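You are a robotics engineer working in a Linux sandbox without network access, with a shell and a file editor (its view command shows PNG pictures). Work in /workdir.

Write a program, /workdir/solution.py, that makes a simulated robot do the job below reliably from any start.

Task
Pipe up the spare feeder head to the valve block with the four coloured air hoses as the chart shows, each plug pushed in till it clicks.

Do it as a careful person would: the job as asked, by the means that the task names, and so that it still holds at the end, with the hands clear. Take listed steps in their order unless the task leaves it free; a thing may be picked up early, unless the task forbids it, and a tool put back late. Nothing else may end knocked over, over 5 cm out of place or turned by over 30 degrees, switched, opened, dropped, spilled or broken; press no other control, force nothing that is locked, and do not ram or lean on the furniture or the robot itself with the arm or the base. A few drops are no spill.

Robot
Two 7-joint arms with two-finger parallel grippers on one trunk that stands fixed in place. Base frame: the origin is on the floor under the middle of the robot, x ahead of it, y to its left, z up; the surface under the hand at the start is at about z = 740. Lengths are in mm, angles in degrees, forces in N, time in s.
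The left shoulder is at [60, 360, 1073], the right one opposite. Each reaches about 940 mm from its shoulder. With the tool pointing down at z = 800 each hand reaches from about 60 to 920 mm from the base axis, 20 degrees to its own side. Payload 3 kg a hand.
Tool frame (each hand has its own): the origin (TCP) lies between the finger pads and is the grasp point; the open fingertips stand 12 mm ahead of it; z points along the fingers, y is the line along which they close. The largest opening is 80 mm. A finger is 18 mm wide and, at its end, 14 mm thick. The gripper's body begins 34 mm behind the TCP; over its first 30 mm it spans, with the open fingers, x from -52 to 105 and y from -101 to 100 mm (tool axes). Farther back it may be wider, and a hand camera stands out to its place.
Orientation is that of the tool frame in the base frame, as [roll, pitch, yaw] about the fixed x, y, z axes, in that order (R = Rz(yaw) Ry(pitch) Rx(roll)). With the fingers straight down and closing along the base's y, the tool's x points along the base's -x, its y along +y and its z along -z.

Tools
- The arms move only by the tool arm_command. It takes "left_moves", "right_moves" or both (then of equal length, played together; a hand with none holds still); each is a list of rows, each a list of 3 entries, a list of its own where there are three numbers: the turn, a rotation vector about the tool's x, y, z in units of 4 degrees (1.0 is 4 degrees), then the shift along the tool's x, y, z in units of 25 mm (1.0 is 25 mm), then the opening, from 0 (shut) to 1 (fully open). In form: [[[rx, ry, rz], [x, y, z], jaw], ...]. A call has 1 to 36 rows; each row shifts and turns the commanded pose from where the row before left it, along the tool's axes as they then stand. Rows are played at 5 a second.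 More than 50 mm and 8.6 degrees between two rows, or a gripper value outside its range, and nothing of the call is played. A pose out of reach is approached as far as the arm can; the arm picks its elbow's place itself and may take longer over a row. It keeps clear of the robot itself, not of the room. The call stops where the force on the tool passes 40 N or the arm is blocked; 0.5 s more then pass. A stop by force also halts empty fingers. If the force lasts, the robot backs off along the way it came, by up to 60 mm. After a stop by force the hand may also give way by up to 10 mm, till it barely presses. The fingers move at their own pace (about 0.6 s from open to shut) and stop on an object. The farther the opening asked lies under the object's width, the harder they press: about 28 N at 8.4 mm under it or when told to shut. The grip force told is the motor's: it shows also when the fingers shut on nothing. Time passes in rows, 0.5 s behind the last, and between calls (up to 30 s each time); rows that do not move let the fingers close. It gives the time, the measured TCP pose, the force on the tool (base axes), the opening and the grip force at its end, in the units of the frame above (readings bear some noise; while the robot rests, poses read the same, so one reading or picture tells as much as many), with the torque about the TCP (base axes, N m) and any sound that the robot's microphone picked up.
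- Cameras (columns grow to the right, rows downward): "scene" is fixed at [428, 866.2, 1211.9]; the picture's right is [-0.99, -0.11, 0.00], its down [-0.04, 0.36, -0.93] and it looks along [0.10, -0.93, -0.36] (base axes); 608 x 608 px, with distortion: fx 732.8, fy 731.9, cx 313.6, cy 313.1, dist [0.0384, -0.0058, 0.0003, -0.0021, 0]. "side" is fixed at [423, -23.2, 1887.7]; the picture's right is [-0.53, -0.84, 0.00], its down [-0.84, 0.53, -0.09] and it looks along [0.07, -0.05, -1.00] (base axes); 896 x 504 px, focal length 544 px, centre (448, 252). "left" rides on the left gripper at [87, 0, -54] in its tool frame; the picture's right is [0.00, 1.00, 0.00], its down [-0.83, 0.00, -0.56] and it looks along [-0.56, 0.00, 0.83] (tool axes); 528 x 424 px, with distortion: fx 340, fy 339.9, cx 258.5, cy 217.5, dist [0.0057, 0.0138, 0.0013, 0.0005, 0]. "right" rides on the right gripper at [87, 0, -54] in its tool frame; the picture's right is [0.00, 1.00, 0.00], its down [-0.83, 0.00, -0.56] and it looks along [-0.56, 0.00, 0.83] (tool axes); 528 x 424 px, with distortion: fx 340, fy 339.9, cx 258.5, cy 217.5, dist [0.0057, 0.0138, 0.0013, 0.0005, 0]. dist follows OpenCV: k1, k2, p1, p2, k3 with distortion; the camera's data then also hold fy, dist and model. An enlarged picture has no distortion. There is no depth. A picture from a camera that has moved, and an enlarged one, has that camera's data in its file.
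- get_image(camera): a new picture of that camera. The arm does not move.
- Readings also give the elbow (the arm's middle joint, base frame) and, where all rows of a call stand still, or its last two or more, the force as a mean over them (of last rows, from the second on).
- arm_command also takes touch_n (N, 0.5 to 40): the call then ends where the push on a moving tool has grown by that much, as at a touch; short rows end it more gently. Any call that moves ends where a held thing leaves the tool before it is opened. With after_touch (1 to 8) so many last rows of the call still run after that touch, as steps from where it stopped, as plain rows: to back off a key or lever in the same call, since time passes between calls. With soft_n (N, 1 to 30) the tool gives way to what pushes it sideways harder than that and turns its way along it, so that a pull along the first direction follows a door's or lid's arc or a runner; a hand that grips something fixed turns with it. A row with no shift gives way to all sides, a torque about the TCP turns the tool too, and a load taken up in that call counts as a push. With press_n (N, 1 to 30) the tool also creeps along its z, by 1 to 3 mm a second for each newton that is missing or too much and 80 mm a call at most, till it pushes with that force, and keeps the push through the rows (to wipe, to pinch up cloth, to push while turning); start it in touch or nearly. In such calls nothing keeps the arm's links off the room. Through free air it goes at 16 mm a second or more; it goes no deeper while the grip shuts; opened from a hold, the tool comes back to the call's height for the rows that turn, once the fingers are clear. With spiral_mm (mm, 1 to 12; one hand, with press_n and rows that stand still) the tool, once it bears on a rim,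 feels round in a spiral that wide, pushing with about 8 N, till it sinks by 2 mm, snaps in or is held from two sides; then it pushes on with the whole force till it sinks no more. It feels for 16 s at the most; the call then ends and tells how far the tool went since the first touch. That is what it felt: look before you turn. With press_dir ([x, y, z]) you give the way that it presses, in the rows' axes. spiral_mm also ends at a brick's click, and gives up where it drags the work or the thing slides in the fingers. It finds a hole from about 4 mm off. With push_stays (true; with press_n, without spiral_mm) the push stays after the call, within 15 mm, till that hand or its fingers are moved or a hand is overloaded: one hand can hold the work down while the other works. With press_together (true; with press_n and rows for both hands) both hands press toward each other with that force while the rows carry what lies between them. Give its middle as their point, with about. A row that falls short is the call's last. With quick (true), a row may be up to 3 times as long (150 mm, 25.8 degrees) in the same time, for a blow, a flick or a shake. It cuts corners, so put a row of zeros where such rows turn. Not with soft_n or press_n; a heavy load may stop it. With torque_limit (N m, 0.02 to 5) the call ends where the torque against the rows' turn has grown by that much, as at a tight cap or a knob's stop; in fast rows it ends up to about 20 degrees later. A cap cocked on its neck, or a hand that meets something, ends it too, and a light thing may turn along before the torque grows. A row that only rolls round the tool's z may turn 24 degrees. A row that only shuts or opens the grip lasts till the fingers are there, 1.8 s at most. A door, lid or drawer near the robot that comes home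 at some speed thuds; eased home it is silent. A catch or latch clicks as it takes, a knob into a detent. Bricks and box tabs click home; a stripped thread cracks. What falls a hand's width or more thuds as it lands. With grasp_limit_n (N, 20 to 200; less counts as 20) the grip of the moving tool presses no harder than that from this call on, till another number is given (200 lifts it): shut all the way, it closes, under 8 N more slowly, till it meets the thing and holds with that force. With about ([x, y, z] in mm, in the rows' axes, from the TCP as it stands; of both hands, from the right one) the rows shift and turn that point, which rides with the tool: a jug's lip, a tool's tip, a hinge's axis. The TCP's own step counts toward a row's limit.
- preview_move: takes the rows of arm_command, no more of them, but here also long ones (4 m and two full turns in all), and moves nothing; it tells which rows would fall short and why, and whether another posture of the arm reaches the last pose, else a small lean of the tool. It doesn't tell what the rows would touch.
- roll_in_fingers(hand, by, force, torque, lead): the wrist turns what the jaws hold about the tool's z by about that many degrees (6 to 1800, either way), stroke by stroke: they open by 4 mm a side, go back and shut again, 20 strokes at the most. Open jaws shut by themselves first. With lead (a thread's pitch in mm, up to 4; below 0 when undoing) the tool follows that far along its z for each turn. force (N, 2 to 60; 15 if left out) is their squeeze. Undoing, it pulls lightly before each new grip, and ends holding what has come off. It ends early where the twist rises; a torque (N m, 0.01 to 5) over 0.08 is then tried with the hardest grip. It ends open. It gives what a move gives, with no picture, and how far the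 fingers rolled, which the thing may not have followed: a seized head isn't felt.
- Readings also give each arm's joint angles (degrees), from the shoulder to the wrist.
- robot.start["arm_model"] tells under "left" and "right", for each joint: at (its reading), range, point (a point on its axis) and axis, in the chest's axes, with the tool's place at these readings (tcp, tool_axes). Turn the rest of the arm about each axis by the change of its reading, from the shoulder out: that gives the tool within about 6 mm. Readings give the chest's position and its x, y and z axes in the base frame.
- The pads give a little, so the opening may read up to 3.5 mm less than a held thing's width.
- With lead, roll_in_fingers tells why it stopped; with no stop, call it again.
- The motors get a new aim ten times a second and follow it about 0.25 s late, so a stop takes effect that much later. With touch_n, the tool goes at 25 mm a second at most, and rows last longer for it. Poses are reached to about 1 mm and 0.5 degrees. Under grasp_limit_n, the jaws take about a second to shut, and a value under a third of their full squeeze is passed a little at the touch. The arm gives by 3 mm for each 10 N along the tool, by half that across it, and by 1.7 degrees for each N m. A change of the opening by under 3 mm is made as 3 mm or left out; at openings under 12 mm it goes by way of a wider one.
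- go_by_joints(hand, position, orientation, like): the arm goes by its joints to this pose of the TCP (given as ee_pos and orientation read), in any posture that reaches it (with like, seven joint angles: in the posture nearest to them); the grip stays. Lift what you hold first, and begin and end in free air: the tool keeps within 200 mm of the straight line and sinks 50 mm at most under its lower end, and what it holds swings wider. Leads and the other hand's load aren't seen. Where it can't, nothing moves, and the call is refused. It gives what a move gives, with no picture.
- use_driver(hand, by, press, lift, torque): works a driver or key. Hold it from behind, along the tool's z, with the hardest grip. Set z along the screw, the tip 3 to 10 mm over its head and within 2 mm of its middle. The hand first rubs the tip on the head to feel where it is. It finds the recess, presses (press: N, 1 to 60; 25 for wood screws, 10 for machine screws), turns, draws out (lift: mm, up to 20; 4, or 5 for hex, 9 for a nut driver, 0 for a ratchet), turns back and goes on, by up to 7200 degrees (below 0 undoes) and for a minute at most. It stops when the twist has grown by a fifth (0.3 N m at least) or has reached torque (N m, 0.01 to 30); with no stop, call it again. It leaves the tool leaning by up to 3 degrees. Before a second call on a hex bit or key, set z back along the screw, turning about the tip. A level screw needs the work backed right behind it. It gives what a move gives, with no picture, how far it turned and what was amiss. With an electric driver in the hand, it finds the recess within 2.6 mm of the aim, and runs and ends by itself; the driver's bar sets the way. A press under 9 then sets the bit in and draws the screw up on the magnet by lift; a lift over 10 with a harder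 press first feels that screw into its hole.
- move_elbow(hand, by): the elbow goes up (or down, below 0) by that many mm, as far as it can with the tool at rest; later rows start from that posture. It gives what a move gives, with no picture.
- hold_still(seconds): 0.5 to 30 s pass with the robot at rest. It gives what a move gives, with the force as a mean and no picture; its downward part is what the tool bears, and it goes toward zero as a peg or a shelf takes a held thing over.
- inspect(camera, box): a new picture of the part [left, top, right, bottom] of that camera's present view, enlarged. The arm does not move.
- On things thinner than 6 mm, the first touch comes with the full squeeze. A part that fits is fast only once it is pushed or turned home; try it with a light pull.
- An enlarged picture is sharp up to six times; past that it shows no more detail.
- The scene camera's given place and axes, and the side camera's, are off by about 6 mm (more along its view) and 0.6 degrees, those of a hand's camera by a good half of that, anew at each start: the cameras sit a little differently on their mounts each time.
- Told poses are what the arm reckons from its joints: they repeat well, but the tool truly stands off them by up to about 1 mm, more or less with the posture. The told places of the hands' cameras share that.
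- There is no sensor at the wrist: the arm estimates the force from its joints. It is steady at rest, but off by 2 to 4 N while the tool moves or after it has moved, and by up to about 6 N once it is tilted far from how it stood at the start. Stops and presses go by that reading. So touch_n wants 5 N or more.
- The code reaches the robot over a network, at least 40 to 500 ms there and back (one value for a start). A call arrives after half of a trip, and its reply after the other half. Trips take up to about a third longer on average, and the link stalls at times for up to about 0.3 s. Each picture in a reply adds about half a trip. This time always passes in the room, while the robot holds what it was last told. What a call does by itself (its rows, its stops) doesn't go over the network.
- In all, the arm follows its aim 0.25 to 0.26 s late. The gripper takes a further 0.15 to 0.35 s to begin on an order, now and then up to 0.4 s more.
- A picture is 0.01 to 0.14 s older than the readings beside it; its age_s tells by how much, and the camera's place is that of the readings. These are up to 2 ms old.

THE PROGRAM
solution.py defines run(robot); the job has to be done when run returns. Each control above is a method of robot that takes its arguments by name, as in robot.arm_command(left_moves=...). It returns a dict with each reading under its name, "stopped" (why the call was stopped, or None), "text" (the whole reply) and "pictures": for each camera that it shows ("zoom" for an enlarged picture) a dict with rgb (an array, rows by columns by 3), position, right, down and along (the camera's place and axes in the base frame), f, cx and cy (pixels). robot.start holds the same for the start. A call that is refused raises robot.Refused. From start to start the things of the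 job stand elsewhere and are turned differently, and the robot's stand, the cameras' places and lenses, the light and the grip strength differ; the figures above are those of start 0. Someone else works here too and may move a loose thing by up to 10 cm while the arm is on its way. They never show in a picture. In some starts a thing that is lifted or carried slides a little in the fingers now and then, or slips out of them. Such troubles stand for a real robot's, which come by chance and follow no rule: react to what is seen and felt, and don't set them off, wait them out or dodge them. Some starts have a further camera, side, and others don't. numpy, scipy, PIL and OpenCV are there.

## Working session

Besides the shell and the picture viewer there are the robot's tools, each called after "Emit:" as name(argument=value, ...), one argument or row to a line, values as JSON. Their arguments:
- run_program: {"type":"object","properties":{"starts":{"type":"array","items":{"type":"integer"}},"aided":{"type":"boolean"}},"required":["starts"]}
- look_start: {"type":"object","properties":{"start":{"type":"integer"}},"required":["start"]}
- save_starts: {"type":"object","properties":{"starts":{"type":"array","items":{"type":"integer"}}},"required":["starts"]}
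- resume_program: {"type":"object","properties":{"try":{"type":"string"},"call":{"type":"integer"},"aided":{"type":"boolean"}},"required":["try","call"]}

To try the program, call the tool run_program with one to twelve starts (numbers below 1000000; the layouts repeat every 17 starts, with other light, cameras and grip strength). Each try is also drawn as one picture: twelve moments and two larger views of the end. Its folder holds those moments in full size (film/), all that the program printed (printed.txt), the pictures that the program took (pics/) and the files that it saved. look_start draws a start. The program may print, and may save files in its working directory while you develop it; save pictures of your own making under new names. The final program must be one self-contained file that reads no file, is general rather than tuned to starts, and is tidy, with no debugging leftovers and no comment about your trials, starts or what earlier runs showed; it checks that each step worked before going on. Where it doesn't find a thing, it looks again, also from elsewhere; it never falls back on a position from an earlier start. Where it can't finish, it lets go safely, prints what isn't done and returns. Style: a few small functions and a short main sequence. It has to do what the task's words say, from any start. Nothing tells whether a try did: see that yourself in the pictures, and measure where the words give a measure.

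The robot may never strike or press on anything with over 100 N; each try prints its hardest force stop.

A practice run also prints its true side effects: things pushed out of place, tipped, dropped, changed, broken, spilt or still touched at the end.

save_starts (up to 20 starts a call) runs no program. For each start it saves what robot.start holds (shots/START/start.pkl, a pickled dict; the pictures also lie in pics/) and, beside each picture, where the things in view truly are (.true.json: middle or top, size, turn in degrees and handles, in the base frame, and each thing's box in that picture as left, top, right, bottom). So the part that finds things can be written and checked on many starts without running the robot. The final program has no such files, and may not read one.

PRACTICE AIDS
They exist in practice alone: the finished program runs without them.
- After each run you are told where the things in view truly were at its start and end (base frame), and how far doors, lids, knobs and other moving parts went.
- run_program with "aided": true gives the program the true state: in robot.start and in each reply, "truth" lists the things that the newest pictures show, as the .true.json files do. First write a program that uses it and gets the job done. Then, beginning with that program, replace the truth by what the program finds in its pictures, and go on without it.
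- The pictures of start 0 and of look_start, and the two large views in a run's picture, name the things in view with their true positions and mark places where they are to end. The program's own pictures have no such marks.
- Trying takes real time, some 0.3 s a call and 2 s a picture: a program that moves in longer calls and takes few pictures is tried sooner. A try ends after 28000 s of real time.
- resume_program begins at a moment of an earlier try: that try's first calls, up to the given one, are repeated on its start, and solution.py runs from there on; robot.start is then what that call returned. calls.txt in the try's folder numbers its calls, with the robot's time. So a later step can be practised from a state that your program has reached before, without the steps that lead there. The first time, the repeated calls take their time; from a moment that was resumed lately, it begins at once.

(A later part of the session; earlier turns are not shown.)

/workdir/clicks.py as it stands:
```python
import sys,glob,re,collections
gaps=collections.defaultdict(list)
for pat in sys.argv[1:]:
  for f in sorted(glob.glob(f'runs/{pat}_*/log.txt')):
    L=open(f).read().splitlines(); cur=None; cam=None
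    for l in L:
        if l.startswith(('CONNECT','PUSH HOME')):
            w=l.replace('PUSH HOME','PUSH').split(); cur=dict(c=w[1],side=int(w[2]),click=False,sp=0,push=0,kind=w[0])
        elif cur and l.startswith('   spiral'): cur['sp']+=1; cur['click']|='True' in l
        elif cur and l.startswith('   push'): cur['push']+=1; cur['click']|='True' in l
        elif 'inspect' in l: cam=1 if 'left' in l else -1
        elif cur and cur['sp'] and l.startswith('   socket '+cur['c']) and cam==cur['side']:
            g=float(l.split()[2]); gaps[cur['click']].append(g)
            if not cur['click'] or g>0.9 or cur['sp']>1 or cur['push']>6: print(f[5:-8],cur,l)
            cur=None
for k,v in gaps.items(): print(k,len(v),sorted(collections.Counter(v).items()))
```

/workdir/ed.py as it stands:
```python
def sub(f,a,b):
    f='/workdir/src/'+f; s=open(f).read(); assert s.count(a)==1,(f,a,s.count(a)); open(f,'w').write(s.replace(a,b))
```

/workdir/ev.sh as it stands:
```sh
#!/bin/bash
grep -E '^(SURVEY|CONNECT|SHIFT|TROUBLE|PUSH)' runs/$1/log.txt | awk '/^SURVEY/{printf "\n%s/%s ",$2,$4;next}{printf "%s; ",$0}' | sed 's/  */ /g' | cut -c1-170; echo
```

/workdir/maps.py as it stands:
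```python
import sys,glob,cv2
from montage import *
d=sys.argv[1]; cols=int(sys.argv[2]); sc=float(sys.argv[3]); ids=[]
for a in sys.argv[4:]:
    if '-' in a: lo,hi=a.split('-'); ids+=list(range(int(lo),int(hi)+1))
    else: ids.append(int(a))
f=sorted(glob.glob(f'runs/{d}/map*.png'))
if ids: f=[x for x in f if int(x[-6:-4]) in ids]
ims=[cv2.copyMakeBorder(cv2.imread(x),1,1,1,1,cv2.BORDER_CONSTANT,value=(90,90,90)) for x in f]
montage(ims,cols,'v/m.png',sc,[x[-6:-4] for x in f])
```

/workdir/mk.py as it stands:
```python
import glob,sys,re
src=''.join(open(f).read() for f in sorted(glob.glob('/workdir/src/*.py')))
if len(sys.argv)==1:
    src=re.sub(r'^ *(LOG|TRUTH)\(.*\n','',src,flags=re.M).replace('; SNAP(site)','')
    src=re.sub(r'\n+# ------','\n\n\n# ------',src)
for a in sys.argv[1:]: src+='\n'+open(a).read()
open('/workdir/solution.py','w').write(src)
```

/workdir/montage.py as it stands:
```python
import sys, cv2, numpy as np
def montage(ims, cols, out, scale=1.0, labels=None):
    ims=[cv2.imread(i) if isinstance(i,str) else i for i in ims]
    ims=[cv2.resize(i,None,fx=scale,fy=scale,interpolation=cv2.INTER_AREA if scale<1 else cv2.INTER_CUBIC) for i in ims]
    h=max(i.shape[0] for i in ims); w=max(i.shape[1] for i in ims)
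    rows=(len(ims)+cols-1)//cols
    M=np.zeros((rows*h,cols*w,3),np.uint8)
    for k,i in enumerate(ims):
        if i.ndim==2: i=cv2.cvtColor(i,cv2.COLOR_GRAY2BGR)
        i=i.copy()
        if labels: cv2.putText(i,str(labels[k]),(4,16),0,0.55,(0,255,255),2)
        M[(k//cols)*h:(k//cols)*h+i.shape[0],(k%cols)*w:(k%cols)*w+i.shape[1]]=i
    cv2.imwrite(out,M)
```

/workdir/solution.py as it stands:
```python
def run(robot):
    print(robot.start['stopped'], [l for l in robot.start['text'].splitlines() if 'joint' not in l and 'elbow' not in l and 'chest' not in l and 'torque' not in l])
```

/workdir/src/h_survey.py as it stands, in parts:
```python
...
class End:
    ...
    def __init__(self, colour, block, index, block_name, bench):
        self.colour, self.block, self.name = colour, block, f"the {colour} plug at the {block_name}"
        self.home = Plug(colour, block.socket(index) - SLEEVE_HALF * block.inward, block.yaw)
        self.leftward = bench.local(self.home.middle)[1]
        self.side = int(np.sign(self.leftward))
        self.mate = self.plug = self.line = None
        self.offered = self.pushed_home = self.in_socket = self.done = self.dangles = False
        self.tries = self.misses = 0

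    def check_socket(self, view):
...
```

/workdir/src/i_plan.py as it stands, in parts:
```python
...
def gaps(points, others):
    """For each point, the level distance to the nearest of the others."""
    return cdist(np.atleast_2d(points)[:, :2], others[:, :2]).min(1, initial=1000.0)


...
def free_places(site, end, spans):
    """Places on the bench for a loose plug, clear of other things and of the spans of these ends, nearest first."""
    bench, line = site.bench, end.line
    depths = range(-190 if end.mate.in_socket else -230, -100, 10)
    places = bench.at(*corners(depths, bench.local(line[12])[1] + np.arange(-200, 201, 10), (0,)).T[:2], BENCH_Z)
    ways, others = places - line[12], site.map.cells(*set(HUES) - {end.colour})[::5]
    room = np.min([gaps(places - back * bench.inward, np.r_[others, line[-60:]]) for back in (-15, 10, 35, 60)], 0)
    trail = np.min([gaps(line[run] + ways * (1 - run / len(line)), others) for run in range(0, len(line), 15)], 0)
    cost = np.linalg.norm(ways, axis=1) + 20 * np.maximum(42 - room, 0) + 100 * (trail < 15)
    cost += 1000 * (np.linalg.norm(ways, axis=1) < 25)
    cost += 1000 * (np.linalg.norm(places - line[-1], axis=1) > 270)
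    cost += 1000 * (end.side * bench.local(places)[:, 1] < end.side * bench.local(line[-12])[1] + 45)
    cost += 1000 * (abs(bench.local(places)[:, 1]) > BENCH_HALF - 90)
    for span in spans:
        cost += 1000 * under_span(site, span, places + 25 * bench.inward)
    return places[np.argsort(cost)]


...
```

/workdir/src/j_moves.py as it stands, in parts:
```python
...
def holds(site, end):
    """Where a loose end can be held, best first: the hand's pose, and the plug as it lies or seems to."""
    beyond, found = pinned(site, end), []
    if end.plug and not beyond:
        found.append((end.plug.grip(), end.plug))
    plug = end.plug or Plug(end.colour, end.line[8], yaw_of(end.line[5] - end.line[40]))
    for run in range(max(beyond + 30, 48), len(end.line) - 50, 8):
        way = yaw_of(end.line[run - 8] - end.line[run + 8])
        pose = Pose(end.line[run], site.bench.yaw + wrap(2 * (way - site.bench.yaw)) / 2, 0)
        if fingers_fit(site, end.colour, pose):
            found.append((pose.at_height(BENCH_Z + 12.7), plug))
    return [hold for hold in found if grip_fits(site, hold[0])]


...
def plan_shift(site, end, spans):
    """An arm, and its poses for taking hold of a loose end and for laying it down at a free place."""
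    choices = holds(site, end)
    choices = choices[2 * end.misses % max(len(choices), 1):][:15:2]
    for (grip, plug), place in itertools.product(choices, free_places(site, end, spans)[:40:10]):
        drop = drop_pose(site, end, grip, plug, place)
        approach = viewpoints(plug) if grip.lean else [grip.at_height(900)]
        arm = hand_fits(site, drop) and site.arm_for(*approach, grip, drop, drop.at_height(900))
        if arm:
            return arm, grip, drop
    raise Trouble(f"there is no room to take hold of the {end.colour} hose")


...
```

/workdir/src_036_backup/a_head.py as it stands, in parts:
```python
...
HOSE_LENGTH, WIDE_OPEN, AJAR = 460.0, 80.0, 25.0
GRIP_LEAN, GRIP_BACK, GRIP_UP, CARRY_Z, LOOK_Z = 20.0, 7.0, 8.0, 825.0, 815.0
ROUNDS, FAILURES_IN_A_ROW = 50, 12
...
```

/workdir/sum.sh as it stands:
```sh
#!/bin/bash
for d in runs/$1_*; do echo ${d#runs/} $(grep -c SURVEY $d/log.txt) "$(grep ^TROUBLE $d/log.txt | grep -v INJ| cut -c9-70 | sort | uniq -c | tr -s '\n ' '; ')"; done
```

Emit:
resume_program(
  try="037_start403",
  call=158,
)

```text
start 403: the program ran to its end; ended at 244 s after 0 calls; force stops 1, the hardest at 40 N; side effects: none; picture: runs/044_start403/film.png
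truly, at the start (base frame, mm): red air hose middle [502.0, -175.0, 743.0]; red hose plug middle [571.0, -77.0, 747.0], turned -57.0 degrees; red hose plug middle [620.0, -152.0, 747.0], turned -57.0 degrees; blue air hose middle [362.0, 334.0, 743.0]; blue hose plug middle [475.0, 378.0, 747.0], turned -90.0 degrees; blue hose plug middle [474.0, 288.0, 747.0], turned -90.0 degrees; yellow air hose middle [481.0, 146.0, 743.0]; yellow hose plug middle [587.0, 203.0, 747.0], turned -83.0 degrees; yellow hose plug middle [597.0, 114.0, 747.0], turned -83.0 degrees; green air hose middle [593.0, -386.0, 743.0]; green hose plug middle [648.0, -278.0, 747.0], turned -49.0 degrees; green hose plug middle [707.0, -346.0, 747.0], turned -49.0 degrees
truly, at the end (base frame, mm): red air hose middle [484.0, -206.0, 743.0]; red hose plug middle [526.0, -83.0, 748.0], turned -44.0 degrees; red hose plug middle [621.0, -201.0, 747.0], turned -68.0 degrees; blue air hose middle [362.0, 334.0, 743.0]; blue hose plug middle [475.0, 378.0, 747.0], turned -90.0 degrees; blue hose plug middle [474.0, 288.0, 747.0], turned -90.0 degrees; yellow air hose middle [597.0, -33.0, 775.0]; yellow hose plug middle [640.0, 131.0, 790.0], turned -76.0 degrees; yellow hose plug middle [712.0, -158.0, 790.0], turned -76.0 degrees; green air hose middle [593.0, -386.0, 743.0]; green hose plug middle [648.0, -278.0, 747.0], turned -49.0 degrees; green hose plug middle [707.0, -346.0, 747.0], turned -49.0 degrees; hose chart middle [885.0, -2.0, 913.0], turned -67.0 degrees
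stopped in row 11 (right hand): the force on the tool passed its limit at 40 N (the readings are from after the stop); the commanded pose is now the measured one ['time: 243.4', 'left_ee_pos: [364.3, 450.8, 1107.6]', 'left_orientation: [-179.8, -10.2, -166.4]', 'left_contact_force: [2.1, -0.9, -1.5]', 'left_opening: 25.0', 'left_finger_force: 0.1', 'right_ee_pos: [518.6, -88.9, 754.6]', 'right_orientation: [180.0, 19.8, -134.2]', 'right_contact_force: [2.2, -0.1, -0.2]', 'right_opening: 25.4', 'right_finger_force: 0.1', 'stops so far: 1, the hardest at 40 N', 'stopped in row 11 (right hand): the force on the tool passed its limit at 40 N (the readings are from after the stop); the commanded pose is now the measured one']
```

```bash
cd /workdir && python3 mk.py && cat > t51.py <<'E'
import glob,re,numpy as np
np.set_printoptions(precision=2,suppress=True)
P=[];H=[]
def z(l): return float(re.findall(r'\[([-\d.]+), ([-\d.]+), ([-\d.]+)\]',l)[0][2])
def lean(l): return float(re.findall(r'\[([-\d.]+), ([-\d.]+), ([-\d.]+)\]',l)[1][1])
for f in glob.glob('runs/027_*/log.txt')+glob.glob('runs/03[348]_*/log.txt'):
    L=[l for l in open(f) if l.startswith('#')]
    for a,b,c in zip(L,L[1:],L[2:]):
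        if re.search(r" [lr] 1[12] \{'touch_n': 10\}",b) and ' o 2' in b:
            if abs(z(a)-777.5)<2.5 and abs(lean(b)-20)<1: P.append((z(a)-777.5,z(b)-755.5,z(c)-755.5,'stopped' in b))
            elif abs(lean(b))<1: H.append((z(a)-774.7,z(b)-752.7,z(c)-752.7,'stopped' in b))
for n,A in (('plug',P),('hose',H)):
    A=np.array(A); print(n,len(A),'stopped',A[:,3].sum()); A=A[abs(A[:,1])<2.5]
    for k in range(3): print(np.percentile(A[:,k],[0,2,10,50,90,98,100]))
    print(np.corrcoef(A[:,0],A[:,1])[0,1],np.polyfit(A[:,0],A[:,1],1),np.percentile(A[:,1]-A[:,0],[0,2,10,50,90,98,100]))
E
python3 t51.py
```

```text
plug 333 stopped 3.0
[-2.2 -1.8 -1.2 -0.3  0.6  1.7  2.2]
[-1.3  -1.1  -1.   -0.6   0.2   1.15  1.9 ]
[-1.4 -1.2 -1.  -0.5  0.3  1.2  2.1]
0.7236948103212553 [ 0.52 -0.29] [-2.1 -1.1 -0.8 -0.2  0.4  1.   1.4]
hose 97 stopped 1.0
[-2.2  -1.74 -1.36 -0.3   0.7   1.51  1.9 ]
[-0.9  -0.61 -0.46 -0.1   0.5   1.6   2.  ]
[-0.9  -0.7  -0.5  -0.1   0.56  1.41  2.2 ]
0.648968325733858 [0.42 0.11] [-0.9  -0.71 -0.4   0.2   1.06  1.55  2.1 ]
```

```bash
cd /workdir && python3 - <<'E'
from ed import sub
sub('a_head.py',"20.0, 7.0, 8.0, 825.0","20.0, 7.0, 8.5, 825.0")
sub('j_moves.py',"BENCH_Z + 12.7","BENCH_Z + 13")
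E
python3 mk.py wrap.py inject.py
```

```text
(no output)
```

Emit:
run_program(
  starts=[412,413,414,415,416,417,418,419,420,421,422,423],
)

```text
start 412: the program ran to its end; ended at 583 s after 441 calls; force stops 0; side effects: none; picture: runs/045_start412/film.png
truly, at the start (base frame, mm): red air hose middle [544.0, -75.0, 743.0]; red hose plug middle [664.0, -65.0, 747.0], turned -107.0 degrees; red hose plug middle [638.0, -151.0, 747.0], turned -107.0 degrees; blue air hose middle [499.0, 405.0, 741.0]; blue hose plug middle [617.0, 381.0, 747.0], turned -123.0 degrees; blue hose plug middle [569.0, 306.0, 747.0], turned -123.0 degrees; yellow air hose middle [492.0, 139.0, 743.0]; yellow hose plug middle [611.0, 124.0, 747.0], turned -119.0 degrees; yellow hose plug middle [568.0, 45.0, 747.0], turned -119.0 degrees; green air hose middle [396.0, -285.0, 743.0]; green hose plug middle [516.0, -279.0, 747.0], turned -109.0 degrees; green hose plug middle [487.0, -364.0, 747.0], turned -109.0 degrees
truly, at the end (base frame, mm): red air hose middle [628.0, 58.0, 772.0]; red hose plug middle [742.0, 183.0, 790.0], turned -103.0 degrees; red hose plug middle [671.0, -106.0, 790.0], turned -105.0 degrees; blue air hose middle [607.0, 62.0, 772.0]; blue hose plug middle [731.0, 139.0, 790.0], turned -104.0 degrees; blue hose plug middle [682.0, -61.0, 790.0], turned -104.0 degrees; yellow air hose middle [605.0, -31.0, 774.0]; yellow hose plug middle [720.0, 94.0, 790.0], turned -104.0 degrees; yellow hose plug middle [648.0, -195.0, 790.0], turned -104.0 degrees; green air hose middle [585.0, -24.0, 771.0]; green hose plug middle [709.0, 49.0, 790.0], turned -104.0 degrees; green hose plug middle [659.0, -150.0, 790.0], turned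 -105.0 degrees
All eight plugs are clicked in.

start 413: the program ran to its end; ended at 552 s after 414 calls; force stops 0; side effects: none; picture: runs/045_start413/film.png
truly, at the start (base frame, mm): red air hose middle [556.0, 34.0, 750.0]; red hose plug middle [675.0, 65.0, 747.0], turned -103.0 degrees; red hose plug middle [655.0, -23.0, 747.0], turned -103.0 degrees; blue air hose middle [599.0, 381.0, 743.0]; blue hose plug middle [718.0, 402.0, 747.0], turned -102.0 degrees; blue hose plug middle [699.0, 314.0, 747.0], turned -102.0 degrees; yellow air hose middle [451.0, -45.0, 743.0]; yellow hose plug middle [517.0, 57.0, 747.0], turned -54.0 degrees; yellow hose plug middle [569.0, -16.0, 747.0], turned -54.0 degrees; green air hose middle [479.0, -219.0, 743.0]; green hose plug middle [595.0, -187.0, 747.0], turned -96.0 degrees; green hose plug middle [585.0, -277.0, 747.0], turned -96.0 degrees
truly, at the end (base frame, mm): red air hose middle [609.0, 67.0, 773.0]; red hose plug middle [680.0, 222.0, 790.0], turned -86.0 degrees; red hose plug middle [699.0, -75.0, 790.0], turned -88.0 degrees; blue air hose middle [587.0, 65.0, 772.0]; blue hose plug middle [683.0, 176.0, 790.0], turned -86.0 degrees; blue hose plug middle [696.0, -29.0, 790.0], turned -86.0 degrees; yellow air hose middle [614.0, -23.0, 774.0]; yellow hose plug middle [686.0, 130.0, 790.0], turned -86.0 degrees; yellow hose plug middle [705.0, -167.0, 790.0], turned -87.0 degrees; green air hose middle [593.0, -24.0, 770.0]; green hose plug middle [689.0, 84.0, 790.0], turned -86.0 degrees; green hose plug middle [702.0, -121.0, 790.0], turned -86.0 degrees; hose chart middle [929.0, -5.0, 913.0], turned -73.0 degrees
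All eight plugs are clicked in.

start 414: the program ran to its end; ended at 751 s after 433 calls; force stops 0; side effects: none; picture: runs/045_start414/film.png
truly, at the start (base frame, mm): red air hose middle [365.0, -186.0, 743.0]; red hose plug middle [464.0, -117.0, 747.0], turned -77.0 degrees; red hose plug middle [484.0, -205.0, 747.0], turned -77.0 degrees; blue air hose middle [350.0, 428.0, 743.0]; blue hose plug middle [470.0, 416.0, 747.0], turned -117.0 degrees; blue hose plug middle [429.0, 337.0, 747.0], turned -117.0 degrees; yellow air hose middle [288.0, 150.0, 743.0]; yellow hose plug middle [404.0, 182.0, 747.0], turned -96.0 degrees; yellow hose plug middle [395.0, 93.0, 747.0], turned -96.0 degrees; green air hose middle [343.0, -309.0, 743.0]; green hose plug middle [462.0, -292.0, 747.0], turned -103.0 degrees; green hose plug middle [441.0, -379.0, 747.0], turned -103.0 degrees; hose chart middle [814.0, -71.0, 913.0], turned -92.0 degrees
truly, at the end (base frame, mm): red air hose middle [445.0, 69.0, 771.0]; red hose plug middle [523.0, 219.0, 790.0], turned -89.0 degrees; red hose plug middle [527.0, -79.0, 790.0], turned -90.0 degrees; blue air hose middle [423.0, 68.0, 772.0]; blue hose plug middle [524.0, 173.0, 790.0], turned -90.0 degrees; blue hose plug middle [526.0, -33.0, 790.0], turned -90.0 degrees; yellow air hose middle [444.0, -23.0, 774.0]; yellow hose plug middle [524.0, 127.0, 790.0], turned -89.0 degrees; yellow hose plug middle [528.0, -171.0, 790.0], turned -90.0 degrees; green air hose middle [424.0, -22.0, 771.0]; green hose plug middle [525.0, 81.0, 790.0], turned -89.0 degrees; green hose plug middle [527.0, -125.0, 790.0], turned -90.0 degrees
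All eight plugs are clicked in.

start 415: the program ran to its end; ended at 642 s after 439 calls; force stops 0; side effects: none; picture: runs/045_start415/film.png
truly, at the start (base frame, mm): red air hose middle [360.0, -181.0, 743.0]; red hose plug middle [454.0, -106.0, 747.0], turned -73.0 degrees; red hose plug middle [480.0, -192.0, 747.0], turned -73.0 degrees; blue air hose middle [516.0, 210.0, 743.0]; blue hose plug middle [608.0, 288.0, 747.0], turned -72.0 degrees; blue hose plug middle [637.0, 202.0, 747.0], turned -72.0 degrees; yellow air hose middle [400.0, 11.0, 743.0]; yellow hose plug middle [514.0, 51.0, 747.0], turned -93.0 degrees; yellow hose plug middle [510.0, -39.0, 747.0], turned -93.0 degrees; green air hose middle [390.0, -371.0, 743.0]; green hose plug middle [505.0, -332.0, 747.0], turned -93.0 degrees; green hose plug middle [500.0, -422.0, 747.0], turned -93.0 degrees
truly, at the end (base frame, mm): red air hose middle [465.0, -74.0, 774.0]; red hose plug middle [550.0, 72.0, 790.0], turned -91.0 degrees; red hose plug middle [542.0, -225.0, 790.0], turned -92.0 degrees; blue air hose middle [444.0, -76.0, 772.0]; blue hose plug middle [549.0, 26.0, 790.0], turned -91.0 degrees; blue hose plug middle [544.0, -179.0, 790.0], turned -91.0 degrees; yellow air hose middle [462.0, -168.0, 777.0]; yellow hose plug middle [548.0, -20.0, 790.0], turned -91.0 degrees; yellow hose plug middle [540.0, -317.0, 790.0], turned -92.0 degrees; green air hose middle [443.0, -165.0, 766.0]; green hose plug middle [547.0, -66.0, 790.0], turned -91.0 degrees; green hose plug middle [541.0, -271.0, 790.0], turned -92.0 degrees
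All eight plugs are clicked in.

start 416: the program ran to its end; ended at 610 s after 435 calls; force stops 0; side effects: none; picture: runs/045_start416/film.png
truly, at the start (base frame, mm): red air hose middle [398.0, -357.0, 743.0]; red hose plug middle [504.0, -302.0, 747.0], turned -83.0 degrees; red hose plug middle [515.0, -391.0, 747.0], turned -83.0 degrees; blue air hose middle [383.0, 120.0, 741.0]; blue hose plug middle [499.0, 152.0, 747.0], turned -96.0 degrees; blue hose plug middle [489.0, 63.0, 747.0], turned -96.0 degrees; yellow air hose middle [495.0, -86.0, 743.0]; yellow hose plug middle [616.0, -81.0, 747.0], turned -109.0 degrees; yellow hose plug middle [586.0, -166.0, 747.0], turned -109.0 degrees; green air hose middle [320.0, -483.0, 743.0]; green hose plug middle [422.0, -418.0, 747.0], turned -79.0 degrees; green hose plug middle [439.0, -506.0, 747.0], turned -79.0 degrees; hose chart middle [793.0, -217.0, 913.0], turned -102.0 degrees
truly, at the end (base frame, mm): red air hose middle [543.0, -128.0, 773.0]; red hose plug middle [657.0, -2.0, 790.0], turned -103.0 degrees; red hose plug middle [588.0, -292.0, 790.0], turned -104.0 degrees; blue air hose middle [523.0, -125.0, 769.0]; blue hose plug middle [646.0, -47.0, 790.0], turned -103.0 degrees; blue hose plug middle [599.0, -247.0, 790.0], turned -104.0 degrees; yellow air hose middle [523.0, -218.0, 772.0]; yellow hose plug middle [636.0, -92.0, 790.0], turned -102.0 degrees; yellow hose plug middle [567.0, -381.0, 790.0], turned -104.0 degrees; green air hose middle [501.0, -216.0, 773.0]; green hose plug middle [625.0, -137.0, 790.0], turned -102.0 degrees; green hose plug middle [578.0, -337.0, 790.0], turned -104.0 degrees; hose chart middle [793.0, -217.0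, 913.0], turned -102.0 degrees
All eight plugs are clicked in.

start 417: the program ran to its end; ended at 717 s after 461 calls; force stops 0; side effects: none; picture: runs/045_start417/film.png
truly, at the start (base frame, mm): red air hose middle [622.0, -47.0, 743.0]; red hose plug middle [742.0, -49.0, 747.0], turned -113.0 degrees; red hose plug middle [708.0, -132.0, 747.0], turned -113.0 degrees; blue air hose middle [536.0, 282.0, 743.0]; blue hose plug middle [637.0, 348.0, 747.0], turned -79.0 degrees; blue hose plug middle [654.0, 260.0, 747.0], turned -79.0 degrees; yellow air hose middle [474.0, 166.0, 743.0]; yellow hose plug middle [591.0, 198.0, 747.0], turned -97.0 degrees; yellow hose plug middle [580.0, 108.0, 747.0], turned -97.0 degrees; green air hose middle [693.0, -398.0, 743.0]; green hose plug middle [781.0, -316.0, 747.0], turned -69.0 degrees; green hose plug middle [814.0, -399.0, 747.0], turned -69.0 degrees
truly, at the end (base frame, mm): red air hose middle [651.0, 69.0, 772.0]; red hose plug middle [705.0, 229.0, 790.0], turned -79.0 degrees; red hose plug middle [756.0, -64.0, 790.0], turned -81.0 degrees; blue air hose middle [631.0, 64.0, 769.0]; blue hose plug middle [713.0, 184.0, 790.0], turned -80.0 degrees; blue hose plug middle [748.0, -18.0, 790.0], turned -80.0 degrees; yellow air hose middle [665.0, -21.0, 774.0]; yellow hose plug middle [721.0, 139.0, 790.0], turned -79.0 degrees; yellow hose plug middle [772.0, -154.0, 790.0], turned -81.0 degrees; green air hose middle [645.0, -24.0, 772.0]; green hose plug middle [729.0, 94.0, 790.0], turned -80.0 degrees; green hose plug middle [764.0, -109.0, 790.0], turned -81.0 degrees; hose chart middle [943.0, 146.0, 913.0], turned -90.0 degrees
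All eight plugs are clicked in.

start 418: the program ran to its end; ended at 629 s after 385 calls; force stops 0; side effects: none; picture: runs/045_start418/film.png
truly, at the start (base frame, mm): red air hose middle [499.0, -4.0, 743.0]; red hose plug middle [619.0, -7.0, 747.0], turned -113.0 degrees; red hose plug middle [584.0, -90.0, 747.0], turned -113.0 degrees; blue air hose middle [605.0, 423.0, 743.0]; blue hose plug middle [720.0, 389.0, 747.0], turned -129.0 degrees; blue hose plug middle [664.0, 318.0, 747.0], turned -129.0 degrees; yellow air hose middle [427.0, 31.0, 745.0]; yellow hose plug middle [542.0, 66.0, 747.0], turned -95.0 degrees; yellow hose plug middle [536.0, -22.0, 748.0], turned -96.0 degrees; green air hose middle [354.0, -309.0, 741.0]; green hose plug middle [467.0, -269.0, 747.0], turned -93.0 degrees; green hose plug middle [463.0, -358.0, 747.0], turned -92.0 degrees
truly, at the end (base frame, mm): red air hose middle [587.0, 18.0, 773.0]; red hose plug middle [678.0, 161.0, 790.0], turned -93.0 degrees; red hose plug middle [657.0, -136.0, 790.0], turned -94.0 degrees; blue air hose middle [565.0, 18.0, 773.0]; blue hose plug middle [675.0, 115.0, 790.0], turned -94.0 degrees; blue hose plug middle [661.0, -90.0, 790.0], turned -94.0 degrees; yellow air hose middle [579.0, -74.0, 775.0]; yellow hose plug middle [672.0, 69.0, 790.0], turned -93.0 degrees; yellow hose plug middle [651.0, -228.0, 790.0], turned -95.0 degrees; green air hose middle [560.0, -74.0, 773.0]; green hose plug middle [668.0, 23.0, 790.0], turned -93.0 degrees; green hose plug middle [654.0, -182.0, 790.0], turned -94.0 degrees
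All eight plugs are clicked in.

start 419: the program ran to its end; ended at 1484 s after 1009 calls; force stops 0; side effects: none; picture: runs/045_start419/film.png
truly, at the start (base frame, mm): red air hose middle [478.0, -176.0, 743.0]; red hose plug middle [597.0, -191.0, 747.0], turned -119.0 degrees; red hose plug middle [554.0, -270.0, 747.0], turned -119.0 degrees; blue air hose middle [462.0, 273.0, 743.0]; blue hose plug middle [571.0, 325.0, 747.0], turned -86.0 degrees; blue hose plug middle [576.0, 235.0, 747.0], turned -86.0 degrees; yellow air hose middle [367.0, 61.0, 742.0]; yellow hose plug middle [479.0, 104.0, 747.0], turned -91.0 degrees; yellow hose plug middle [478.0, 15.0, 747.0], turned -91.0 degrees; green air hose middle [334.0, -266.0, 742.0]; green hose plug middle [451.0, -238.0, 747.0], turned -98.0 degrees; green hose plug middle [438.0, -325.0, 747.0], turned -98.0 degrees; hose chart middle [877.0, -7.0, 913.0], turned -93.0 degrees
truly, at the end (base frame, mm): red air hose middle [558.0, 8.0, 770.0]; red hose plug middle [651.0, 150.0, 790.0], turned -93.0 degrees; red hose plug middle [627.0, -146.0, 790.0], turned -96.0 degrees; blue air hose middle [499.0, 139.0, 757.0]; blue hose plug middle [647.0, 104.0, 790.0], turned -95.0 degrees; blue hose plug middle [519.0, 51.0, 748.0], turned -145.0 degrees; yellow air hose middle [550.0, -84.0, 773.0]; yellow hose plug middle [644.0, 58.0, 790.0], turned -94.0 degrees; yellow hose plug middle [619.0, -238.0, 790.0], turned -96.0 degrees; green air hose middle [530.0, -81.0, 770.0]; green hose plug middle [640.0, 12.0, 790.0], turned -94.0 degrees; green hose plug middle [623.0, -193.0, 790.0], turned -95.0 degrees; hose chart middle [877.0, -7.0, 913.0], turned -93.0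 degrees
Not clicked in: the blue plug at the feeder head.

start 420: the program ran to its end; ended at 568 s after 373 calls; force stops 0; side effects: none; picture: runs/045_start420/film.png
truly, at the start (base frame, mm): red air hose middle [502.0, -175.0, 743.0]; red hose plug middle [571.0, -77.0, 747.0], turned -57.0 degrees; red hose plug middle [620.0, -152.0, 747.0], turned -57.0 degrees; blue air hose middle [362.0, 334.0, 743.0]; blue hose plug middle [475.0, 378.0, 747.0], turned -90.0 degrees; blue hose plug middle [474.0, 288.0, 747.0], turned -90.0 degrees; yellow air hose middle [481.0, 146.0, 743.0]; yellow hose plug middle [587.0, 203.0, 747.0], turned -83.0 degrees; yellow hose plug middle [597.0, 114.0, 747.0], turned -83.0 degrees; green air hose middle [593.0, -386.0, 743.0]; green hose plug middle [648.0, -278.0, 747.0], turned -49.0 degrees; green hose plug middle [707.0, -346.0, 747.0], turned -49.0 degrees
truly, at the end (base frame, mm): red air hose middle [574.0, 56.0, 774.0]; red hose plug middle [618.0, 220.0, 790.0], turned -75.0 degrees; red hose plug middle [689.0, -68.0, 790.0], turned -77.0 degrees; blue air hose middle [554.0, 51.0, 772.0]; blue hose plug middle [629.0, 176.0, 790.0], turned -76.0 degrees; blue hose plug middle [679.0, -24.0, 790.0], turned -76.0 degrees; yellow air hose middle [597.0, -33.0, 771.0]; yellow hose plug middle [640.0, 131.0, 790.0], turned -76.0 degrees; yellow hose plug middle [712.0, -158.0, 790.0], turned -78.0 degrees; green air hose middle [577.0, -37.0, 769.0]; green hose plug middle [651.0, 86.0, 790.0], turned -76.0 degrees; green hose plug middle [701.0, -113.0, 790.0], turned -76.0 degrees; hose chart middle [885.0, -2.0, 913.0], turned -67.0 degrees
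All eight plugs are clicked in.

start 421: the program ran to its end; ended at 620 s after 371 calls; force stops 0; side effects: none; picture: runs/045_start421/film.png
truly, at the start (base frame, mm): red air hose middle [642.0, -79.0, 743.0]; red hose plug middle [744.0, -14.0, 747.0], turned -79.0 degrees; red hose plug middle [760.0, -102.0, 747.0], turned -79.0 degrees; blue air hose middle [432.0, 360.0, 743.0]; blue hose plug middle [553.0, 358.0, 747.0], turned -113.0 degrees; blue hose plug middle [518.0, 275.0, 747.0], turned -113.0 degrees; yellow air hose middle [520.0, 7.0, 743.0]; yellow hose plug middle [604.0, 94.0, 747.0], turned -66.0 degrees; yellow hose plug middle [641.0, 12.0, 747.0], turned -66.0 degrees; green air hose middle [587.0, -229.0, 743.0]; green hose plug middle [706.0, -212.0, 747.0], turned -104.0 degrees; green hose plug middle [685.0, -299.0, 747.0], turned -104.0 degrees; hose chart middle [1001.0, 100.0, 913.0], turned -74.0 degrees
truly, at the end (base frame, mm): red air hose middle [673.0, 46.0, 771.0]; red hose plug middle [724.0, 208.0, 790.0], turned -78.0 degrees; red hose plug middle [780.0, -84.0, 790.0], turned -80.0 degrees; blue air hose middle [652.0, 42.0, 772.0]; blue hose plug middle [733.0, 163.0, 790.0], turned -79.0 degrees; blue hose plug middle [771.0, -39.0, 790.0], turned -80.0 degrees; yellow air hose middle [689.0, -42.0, 772.0]; yellow hose plug middle [742.0, 118.0, 790.0], turned -79.0 degrees; yellow hose plug middle [797.0, -174.0, 790.0], turned -81.0 degrees; green air hose middle [669.0, -46.0, 769.0]; green hose plug middle [750.0, 73.0, 790.0], turned -79.0 degrees; green hose plug middle [788.0, -129.0, 790.0], turned -80.0 degrees
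All eight plugs are clicked in.

start 422: the program ran to its end; ended at 659 s after 417 calls; force stops 0; side effects: none; picture: runs/045_start422/film.png
truly, at the start (base frame, mm): red air hose middle [395.0, 2.0, 743.0]; red hose plug middle [481.0, 86.0, 747.0], turned -68.0 degrees; red hose plug middle [515.0, 2.0, 747.0], turned -68.0 degrees; blue air hose middle [448.0, 289.0, 743.0]; blue hose plug middle [495.0, 400.0, 747.0], turned -45.0 degrees; blue hose plug middle [559.0, 337.0, 747.0], turned -45.0 degrees; yellow air hose middle [385.0, 153.0, 744.0]; yellow hose plug middle [445.0, 257.0, 748.0], turned -52.0 degrees; yellow hose plug middle [501.0, 187.0, 747.0], turned -51.0 degrees; green air hose middle [393.0, -233.0, 743.0]; green hose plug middle [478.0, -147.0, 747.0], turned -66.0 degrees; green hose plug middle [514.0, -230.0, 747.0], turned -66.0 degrees; hose chart middle [777.0, 49.0, 913.0], turned -84.0 degrees
truly, at the end (base frame, mm): red air hose middle [491.0, 132.0, 770.0]; red hose plug middle [557.0, 288.0, 790.0], turned -84.0 degrees; red hose plug middle [584.0, -9.0, 790.0], turned -85.0 degrees; blue air hose middle [471.0, 129.0, 765.0]; blue hose plug middle [561.0, 242.0, 790.0], turned -85.0 degrees; blue hose plug middle [580.0, 37.0, 790.0], turned -85.0 degrees; yellow air hose middle [497.0, 41.0, 776.0]; yellow hose plug middle [565.0, 196.0, 790.0], turned -85.0 degrees; yellow hose plug middle [592.0, -100.0, 790.0], turned -85.0 degrees; green air hose middle [476.0, 39.0, 773.0]; green hose plug middle [569.0, 151.0, 790.0], turned -85.0 degrees; green hose plug middle [588.0, -55.0, 790.0], turned -84.0 degrees; hose chart middle [777.0, 49.0, 913.0], turned -84.0 degrees
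All eight plugs are clicked in.

start 423: the program ran to its end; ended at 619 s after 438 calls; force stops 0; side effects: none; picture: runs/045_start423/film.png
truly, at the start (base frame, mm): red air hose middle [473.0, -77.0, 743.0]; red hose plug middle [593.0, -63.0, 747.0], turned -105.0 degrees; red hose plug middle [570.0, -150.0, 747.0], turned -105.0 degrees; blue air hose middle [467.0, 279.0, 743.0]; blue hose plug middle [553.0, 363.0, 747.0], turned -67.0 degrees; blue hose plug middle [588.0, 280.0, 747.0], turned -67.0 degrees; yellow air hose middle [354.0, -9.0, 740.0]; yellow hose plug middle [457.0, 54.0, 747.0], turned -79.0 degrees; yellow hose plug middle [471.0, -34.0, 748.0], turned -80.0 degrees; green air hose middle [629.0, -305.0, 743.0]; green hose plug middle [750.0, -296.0, 747.0], turned -108.0 degrees; green hose plug middle [722.0, -382.0, 747.0], turned -108.0 degrees; hose chart middle [903.0, 118.0, 913.0], turned -79.0 degrees
truly, at the end (base frame, mm): red air hose middle [562.0, 58.0, 771.0]; red hose plug middle [607.0, 221.0, 790.0], turned -76.0 degrees; red hose plug middle [674.0, -69.0, 790.0], turned -78.0 degrees; blue air hose middle [542.0, 52.0, 768.0]; blue hose plug middle [617.0, 177.0, 790.0], turned -77.0 degrees; blue hose plug middle [664.0, -24.0, 790.0], turned -77.0 degrees; yellow air hose middle [582.0, -32.0, 773.0]; yellow hose plug middle [628.0, 132.0, 790.0], turned -77.0 degrees; yellow hose plug middle [695.0, -158.0, 790.0], turned -77.0 degrees; green air hose middle [562.0, -36.0, 771.0]; green hose plug middle [638.0, 87.0, 790.0], turned -77.0 degrees; green hose plug middle [685.0, -114.0, 790.0], turned -77.0 degrees
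All eight plugs are clicked in.
```

```bash
cd /workdir && python3 mk.py; N=$(ls runs | tail -1 | cut -c1-3); ./sum.sh $N; grep -c INJECTED runs/${N}_*/log.txt | cut -d: -f2 | tr '\n' ' '; python3 clicks.py $N
```

```text
045_start412 17  3 injected;
045_start413 16  3 injected;
045_start414 16  3 injected;
045_start415 17  2 injected;
045_start416 16  3 injected; 1 the right hand did not arrive (out of reach);
045_start417 19  3 injected;
045_start418 14  2 injected;
045_start419 51  3 injected;
045_start420 13  1 injected;
045_start421 13  1 injected;
045_start422 16  1 injected; 1 the yellow plug does not lie as it seemed to;
045_start423 17  3 injected;
3 3 3 2 3 3 2 3 1 1 1 3 045_start421 {'c': 'red', 'side': 1, 'click': True, 'sp': 1, 'push': 14, 'kind': 'CONNECT'}    socket red 1.2 1.0
True 95 [(-1.8, 1), (-1.6, 3), (-1.4, 3), (-1.2, 6), (-1.0, 11), (-0.8, 14), (-0.6, 25), (-0.4, 15), (-0.2, 11), (0.0, 4), (0.2, 1), (1.2, 1)]
```

```bash
cd /workdir && ./ev.sh 045_start419 | cut -c1-110; python3 maps.py 045_start419 3 0.42 0-20
```

```text
0/0 SHIFT red 1 left lean 0 [ -80. -128.5] -25 -> [-155.4 -59.8] -25; 
1/0 CONNECT red 1 right [-102.4 -74.8] -13; 
2/1 CONNECT red -1 left [-177.7 -11.2] -70; 
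3/2 CONNECT yellow -1 left [-173. 45.5] 8; 
4/3 CONNECT yellow 1 left [-191.7 13.9] 79; 
5/4 CONNECT green 1 left [-178.9 -208. ] 1; 
6/5 CONNECT green -1 left [-197.6 -160. ] -79; 
7/6 CONNECT blue -1 right [-91.6 273.3] 9; TROUBLE-INJECTED drop at 21 of 30; TROUBLE injected; 
8/6 SHIFT blue -1 right lean 0 [-187. 6.2] -6 -> [-247. 40.2] -6; 
9/6 CONNECT blue -1 right [-190.1 26.5] -18; TROUBLE-INJECTED drop at 15 of 17; TROUBLE injected; 
10/6 CONNECT blue 1 right [-181.7 152. ] 67; TROUBLE-INJECTED drop at 10 of 21; TROUBLE injected; 
11/6 CONNECT blue 1 right [-148.1 153.5] 50; 
12/7 SHIFT blue -1 left lean 0 [-181.1 29.9] -56 -> [-280. 114.1] -56; 
13/7 SHIFT blue -1 right lean 0 [-243.6 173. ] -1 -> [-170. 73.] 114; 
14/7 SHIFT blue -1 left lean 0 [-148.1 55.2] -11 -> [-245.4 51.5] -48; 
15/7 SHIFT blue -1 right lean 0 [-139.9 108.6] -23 -> [-222.6 104.1] -23; 
16/7 SHIFT blue -1 right lean 0 [-152.1 116.4] -32 -> [-209.3 110. ] -32; 
17/7 SHIFT blue -1 left lean 0 [-159.8 110.7] -46 -> [-206.9 106.6] -46; 
18/7 SHIFT blue -1 right lean 0 [-151. 110.5] -42 -> [-207.6 106.4] -36; 
19/7 SHIFT blue -1 right lean 0 [-152.2 110.3] -45 -> [-203.3 109. ] -44; 
20/7 SHIFT blue -1 left lean 0 [-157.9 111.6] -50 -> [-204.5 102.7] -43; 
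21/7 SHIFT blue -1 left lean 0 [-155.8 109.5] -48 -> [-203.7 100.8] -44; 
22/7 SHIFT blue -1 right lean 0 [-158.7 113. ] -45 -> [-207.1 108.5] -45; 
23/7 SHIFT blue -1 right lean 0 [-152.2 110.6] -44 -> [-205.5 103.6] -42; 
24/7 SHIFT blue -1 right lean 0 [-158. 113.5] -45 -> [-207.2 108.2] -45; 
25/7 SHIFT blue -1 right lean 0 [-154.5 114.3] -42 -> [-209.9 115.7] -39; 
26/7 SHIFT blue -1 left lean 0 [-152.6 111.1] -46 -> [-202.1 107.8] -46; 
27/7 SHIFT blue -1 right lean 0 [-156. 114.1] -44 -> [-205.5 118.5] -44; 
28/7 SHIFT blue -1 right lean 0 [-148.6 112.9] -44 -> [-206.1 104.5] -36; 
29/7 SHIFT blue -1 left lean 0 [-159.2 114.3] -46 -> [-206.6 109.5] -46; 
30/7 SHIFT blue -1 right lean 0 [-153.1 111.1] -45 -> [-207.2 107.5] -38; 
31/7 SHIFT blue -1 right lean 0 [-152.7 111.3] -46 -> [-204. 109.4] -44; 
32/7 SHIFT blue -1 left lean 0 [-162.8 116. ] -49 -> [-206.2 115.2] -44; 
33/7 SHIFT blue -1 right lean 0 [-151.4 113.2] -44 -> [-204.6 105.8] -42; 
34/7 SHIFT blue -1 left lean 0 [-159.4 112.6] -50 -> [-205.5 108.8] -44; 
35/7 SHIFT blue -1 right lean 0 [-155.6 113.5] -46 -> [-206.5 117. ] -44; 
36/7 SHIFT blue -1 right lean 0 [-150.4 115.7] -43 -> [-208.8 114.5] -35; 
37/7 SHIFT blue -1 left lean 0 [-159. 116.1] -47 -> [-205.4 110.6] -45; 
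38/7 SHIFT blue -1 right lean 0 [-153.1 112.8] -44 -> [-207.8 103.2] -38; 
39/7 SHIFT blue -1 right lean 0 [-158.4 114.5] -43 -> [-207.5 110.3] -43; 
40/7 SHIFT blue -1 right lean 0 [-155.6 115.8] -41 -> [-211. 108.4] -35; 
41/7 SHIFT blue -1 left lean 0 [-156.5 112. ] -47 -> [-204.9 105.3] -45; 
42/7 SHIFT blue -1 right lean 0 [-152.5 111.2] -44 -> [-205.1 109.5] -42; 
43/7 SHIFT blue -1 left lean 0 [-153.6 111.1] -47 -> [-201.3 105.9] -47; 
44/7 SHIFT blue -1 right lean 0 [-158.6 115.7] -43 -> [-208.5 120.1] -41; 
45/7 SHIFT blue -1 right lean 0 [-151. 116.] -41 -> [-212.7 108.9] -22; 
46/7 SHIFT blue -1 right lean 0 [-156.5 122.7] -32 -> [-209.4 115.7] -32; 
47/7 SHIFT blue -1 right lean 0 [-147.3 108.4] -42 -> [-206.2 95.8] -28; 
48/7 SHIFT blue -1 right lean 0 [-151.6 114. ] -38 -> [-207.3 117.8] -38; 
49/7 SHIFT blue -1 right lean 0 [-151.6 111. ] -45 -> [-201.8 107.4] -45; 
50/7 
```

View /workdir/v/m.png

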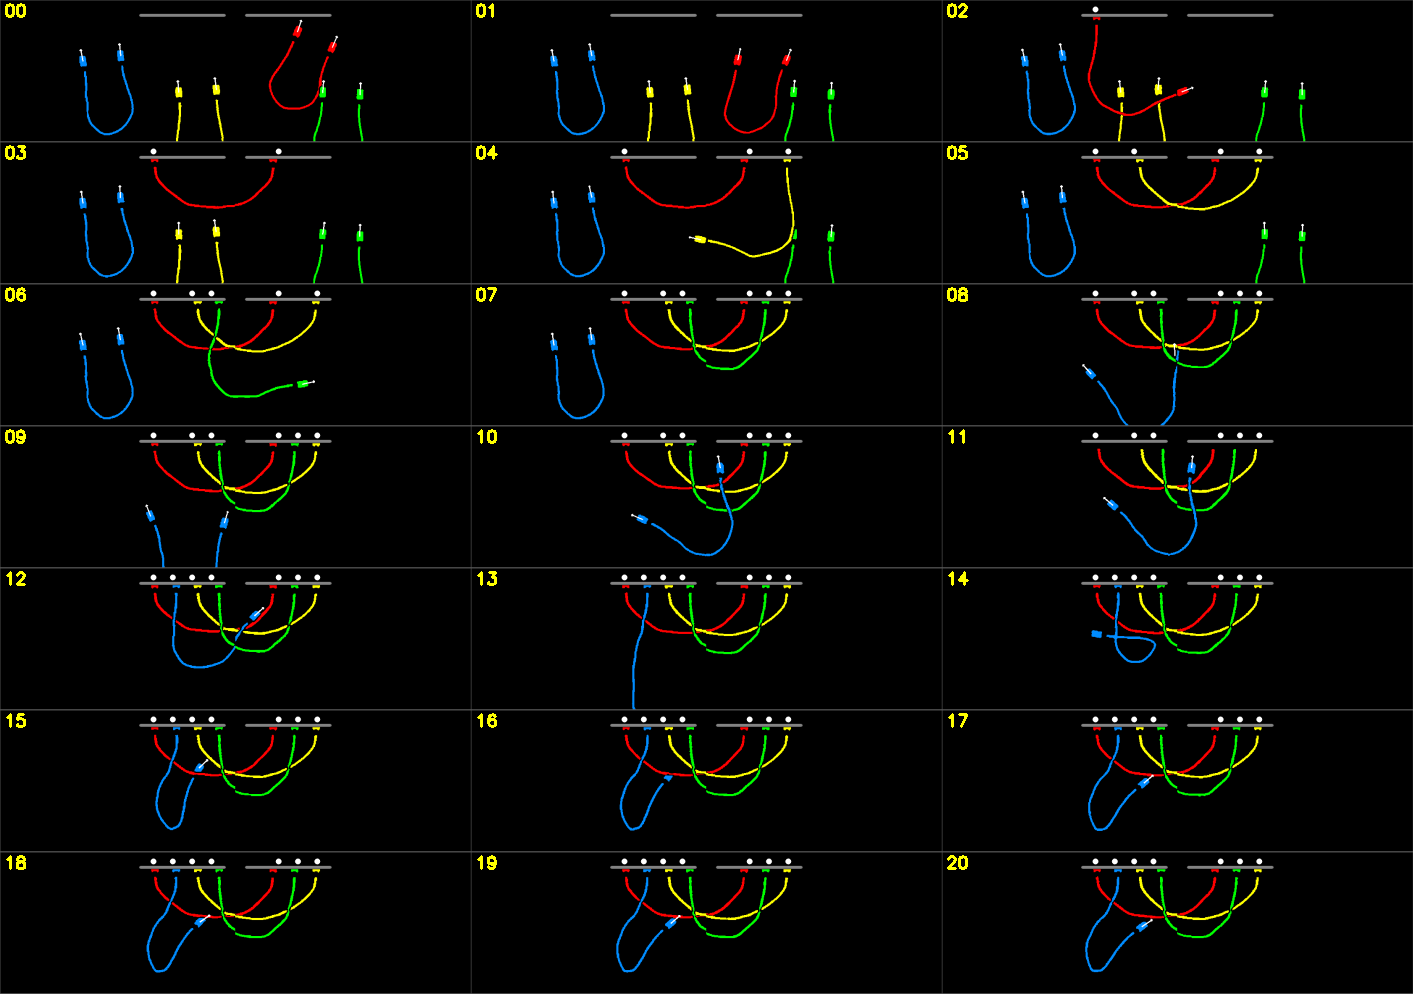

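```bash
cd /workdir && python3 - <<'E'
from ed import sub
sub('i_plan.py','''    """Places on the bench for a loose plug, clear of other things and of the spans of these ends, nearest first."""''','''    """Places on the bench for a loose plug: near, new to it, clear of other things and of the spans of these ends."""''')
sub('i_plan.py','''    cost += 1000 * (np.linalg.norm(ways, axis=1) < 25)
''','''    cost += 300 * (gaps(places, end.laid_at) < 40) + 1000 * (np.linalg.norm(ways, axis=1) < 25)
''')
sub('h_survey.py','''        self.tries = self.misses = 0
''','''        self.tries, self.misses, self.laid_at = 0, 0, np.zeros((0, 3))
''')
sub('j_moves.py','''        if arm:
            return arm, grip, drop
''','''        if arm:
            end.laid_at = np.vstack([end.laid_at, place])
            return arm, grip, drop
''')
E
python3 mkres.py 045_start419 20; grep -B14 "^SURVEY 17" runs/045_start419/log.txt | grep '#' | cut -c1-60
```

```text
# 434 612.3 r 3  [444.9, 81.8, 909.7] [-180.0, 0.0, 142.7] F
# 435 615.2 r 12  [515.9, -255.4, 1109.0] [179.9, -25.2, 175
# 436 617.8 l 9  [553.8, 181.9, 1108.4] [179.7, -24.9, 175.4
# 437 get_image left
# 438 get_image right
# 439 inspect left
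# 440 inspect right
```

Emit:
resume_program(
  try="045_start419",
  call=436,
)

```text
start 419: the program ran to its end; ended at 1160 s after 360 calls; force stops 0; side effects: none; picture: runs/046_start419/film.png
truly, at the start (base frame, mm): red air hose middle [478.0, -176.0, 743.0]; red hose plug middle [597.0, -191.0, 747.0], turned -119.0 degrees; red hose plug middle [554.0, -270.0, 747.0], turned -119.0 degrees; blue air hose middle [462.0, 273.0, 743.0]; blue hose plug middle [571.0, 325.0, 747.0], turned -86.0 degrees; blue hose plug middle [576.0, 235.0, 747.0], turned -86.0 degrees; yellow air hose middle [367.0, 61.0, 742.0]; yellow hose plug middle [479.0, 104.0, 747.0], turned -91.0 degrees; yellow hose plug middle [478.0, 15.0, 747.0], turned -91.0 degrees; green air hose middle [334.0, -266.0, 742.0]; green hose plug middle [451.0, -238.0, 747.0], turned -98.0 degrees; green hose plug middle [438.0, -325.0, 747.0], turned -98.0 degrees; hose chart middle [877.0, -7.0, 913.0], turned -93.0 degrees
truly, at the end (base frame, mm): red air hose middle [559.0, 8.0, 770.0]; red hose plug middle [651.0, 150.0, 790.0], turned -94.0 degrees; red hose plug middle [627.0, -147.0, 790.0], turned -96.0 degrees; blue air hose middle [498.0, 136.0, 757.0]; blue hose plug middle [647.0, 104.0, 790.0], turned -95.0 degrees; blue hose plug middle [520.0, 48.0, 748.0], turned -144.0 degrees; yellow air hose middle [550.0, -84.0, 773.0]; yellow hose plug middle [644.0, 58.0, 790.0], turned -94.0 degrees; yellow hose plug middle [619.0, -238.0, 790.0], turned -96.0 degrees; green air hose middle [530.0, -81.0, 770.0]; green hose plug middle [640.0, 12.0, 790.0], turned -94.0 degrees; green hose plug middle [623.0, -193.0, 790.0], turned -95.0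 degrees; hose chart middle [877.0, -7.0, 913.0], turned -93.0 degrees
7 done
```

```bash
cd /workdir && python3 mk.py; ./ev.sh 046_start419 | cut -c1-130; python3 maps.py 046_start419 3 0.42
```

```text
0/7 SHIFT blue -1 right lean 0 [-156.4 107.2] -47 -> [-205.2 98.7] -43; 
1/7 SHIFT blue -1 right lean 0 [-156.6 111.5] -44 -> [-206.8 107. ] -44; 
2/7 SHIFT blue -1 right lean 0 [-151.8 110.7] -44 -> [-204.6 103.3] -44; 
3/7 SHIFT blue -1 right lean 0 [-158.2 113.3] -44 -> [-206.8 108.4] -44; 
4/7 SHIFT blue -1 right lean 0 [-152.4 111.3] -43 -> [-209.3 100.5] -35; 
5/7 SHIFT blue -1 left lean 0 [-157. 108.6] -49 -> [-203.8 104.6] -45; 
6/7 SHIFT blue -1 right lean 0 [-158.7 115.9] -44 -> [-208.8 120.6] -44; 
7/7 SHIFT blue -1 right lean 0 [-151.2 114.2] -46 -> [-205.8 105.3] -42; 
8/7 SHIFT blue -1 right lean 0 [-160.1 114.2] -46 -> [-207.8 108.5] -44; 
9/7 SHIFT blue -1 right lean 0 [-152. 111.3] -43 -> [-209.6 99.1] -33; 
10/7 SHIFT blue -1 right lean 0 [-151.1 110.1] -43 -> [-205.3 100.5] -40; 
11/7 SHIFT blue -1 right lean 0 [-152.4 109.3] -45 -> [-203.4 108.7] -44; 
12/7 SHIFT blue -1 left lean 0 [-159.8 112.8] -49 -> [-205.6 108.6] -42; 
13/7 SHIFT blue -1 left lean 0 [-159.9 112.7] -50 -> [-204.9 109.8] -45; 
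14/7 SHIFT blue -1 right lean 0 [-156.4 114.8] -44 -> [-205.8 117.1] -44; 
15/7 SHIFT blue -1 right lean 0 [-150.6 113.2] -45 -> [-205.4 104.3] -41; 
16/7 SHIFT blue -1 right lean 0 [-158. 114.8] -42 -> [-209.9 107.3] -38; 
17/7 SHIFT blue -1 right lean 0 [-153.2 111.5] -43 -> [-206.7 103.6] -41; 
18/7 SHIFT blue -1 right lean 0 [-153.2 111.3] -43 -> [-206. 103.9] -42; 
19/7 SHIFT blue -1 right lean 0 [-152.5 111.6] -44 -> [-208.3 101.4] -38; 
20/7 
```

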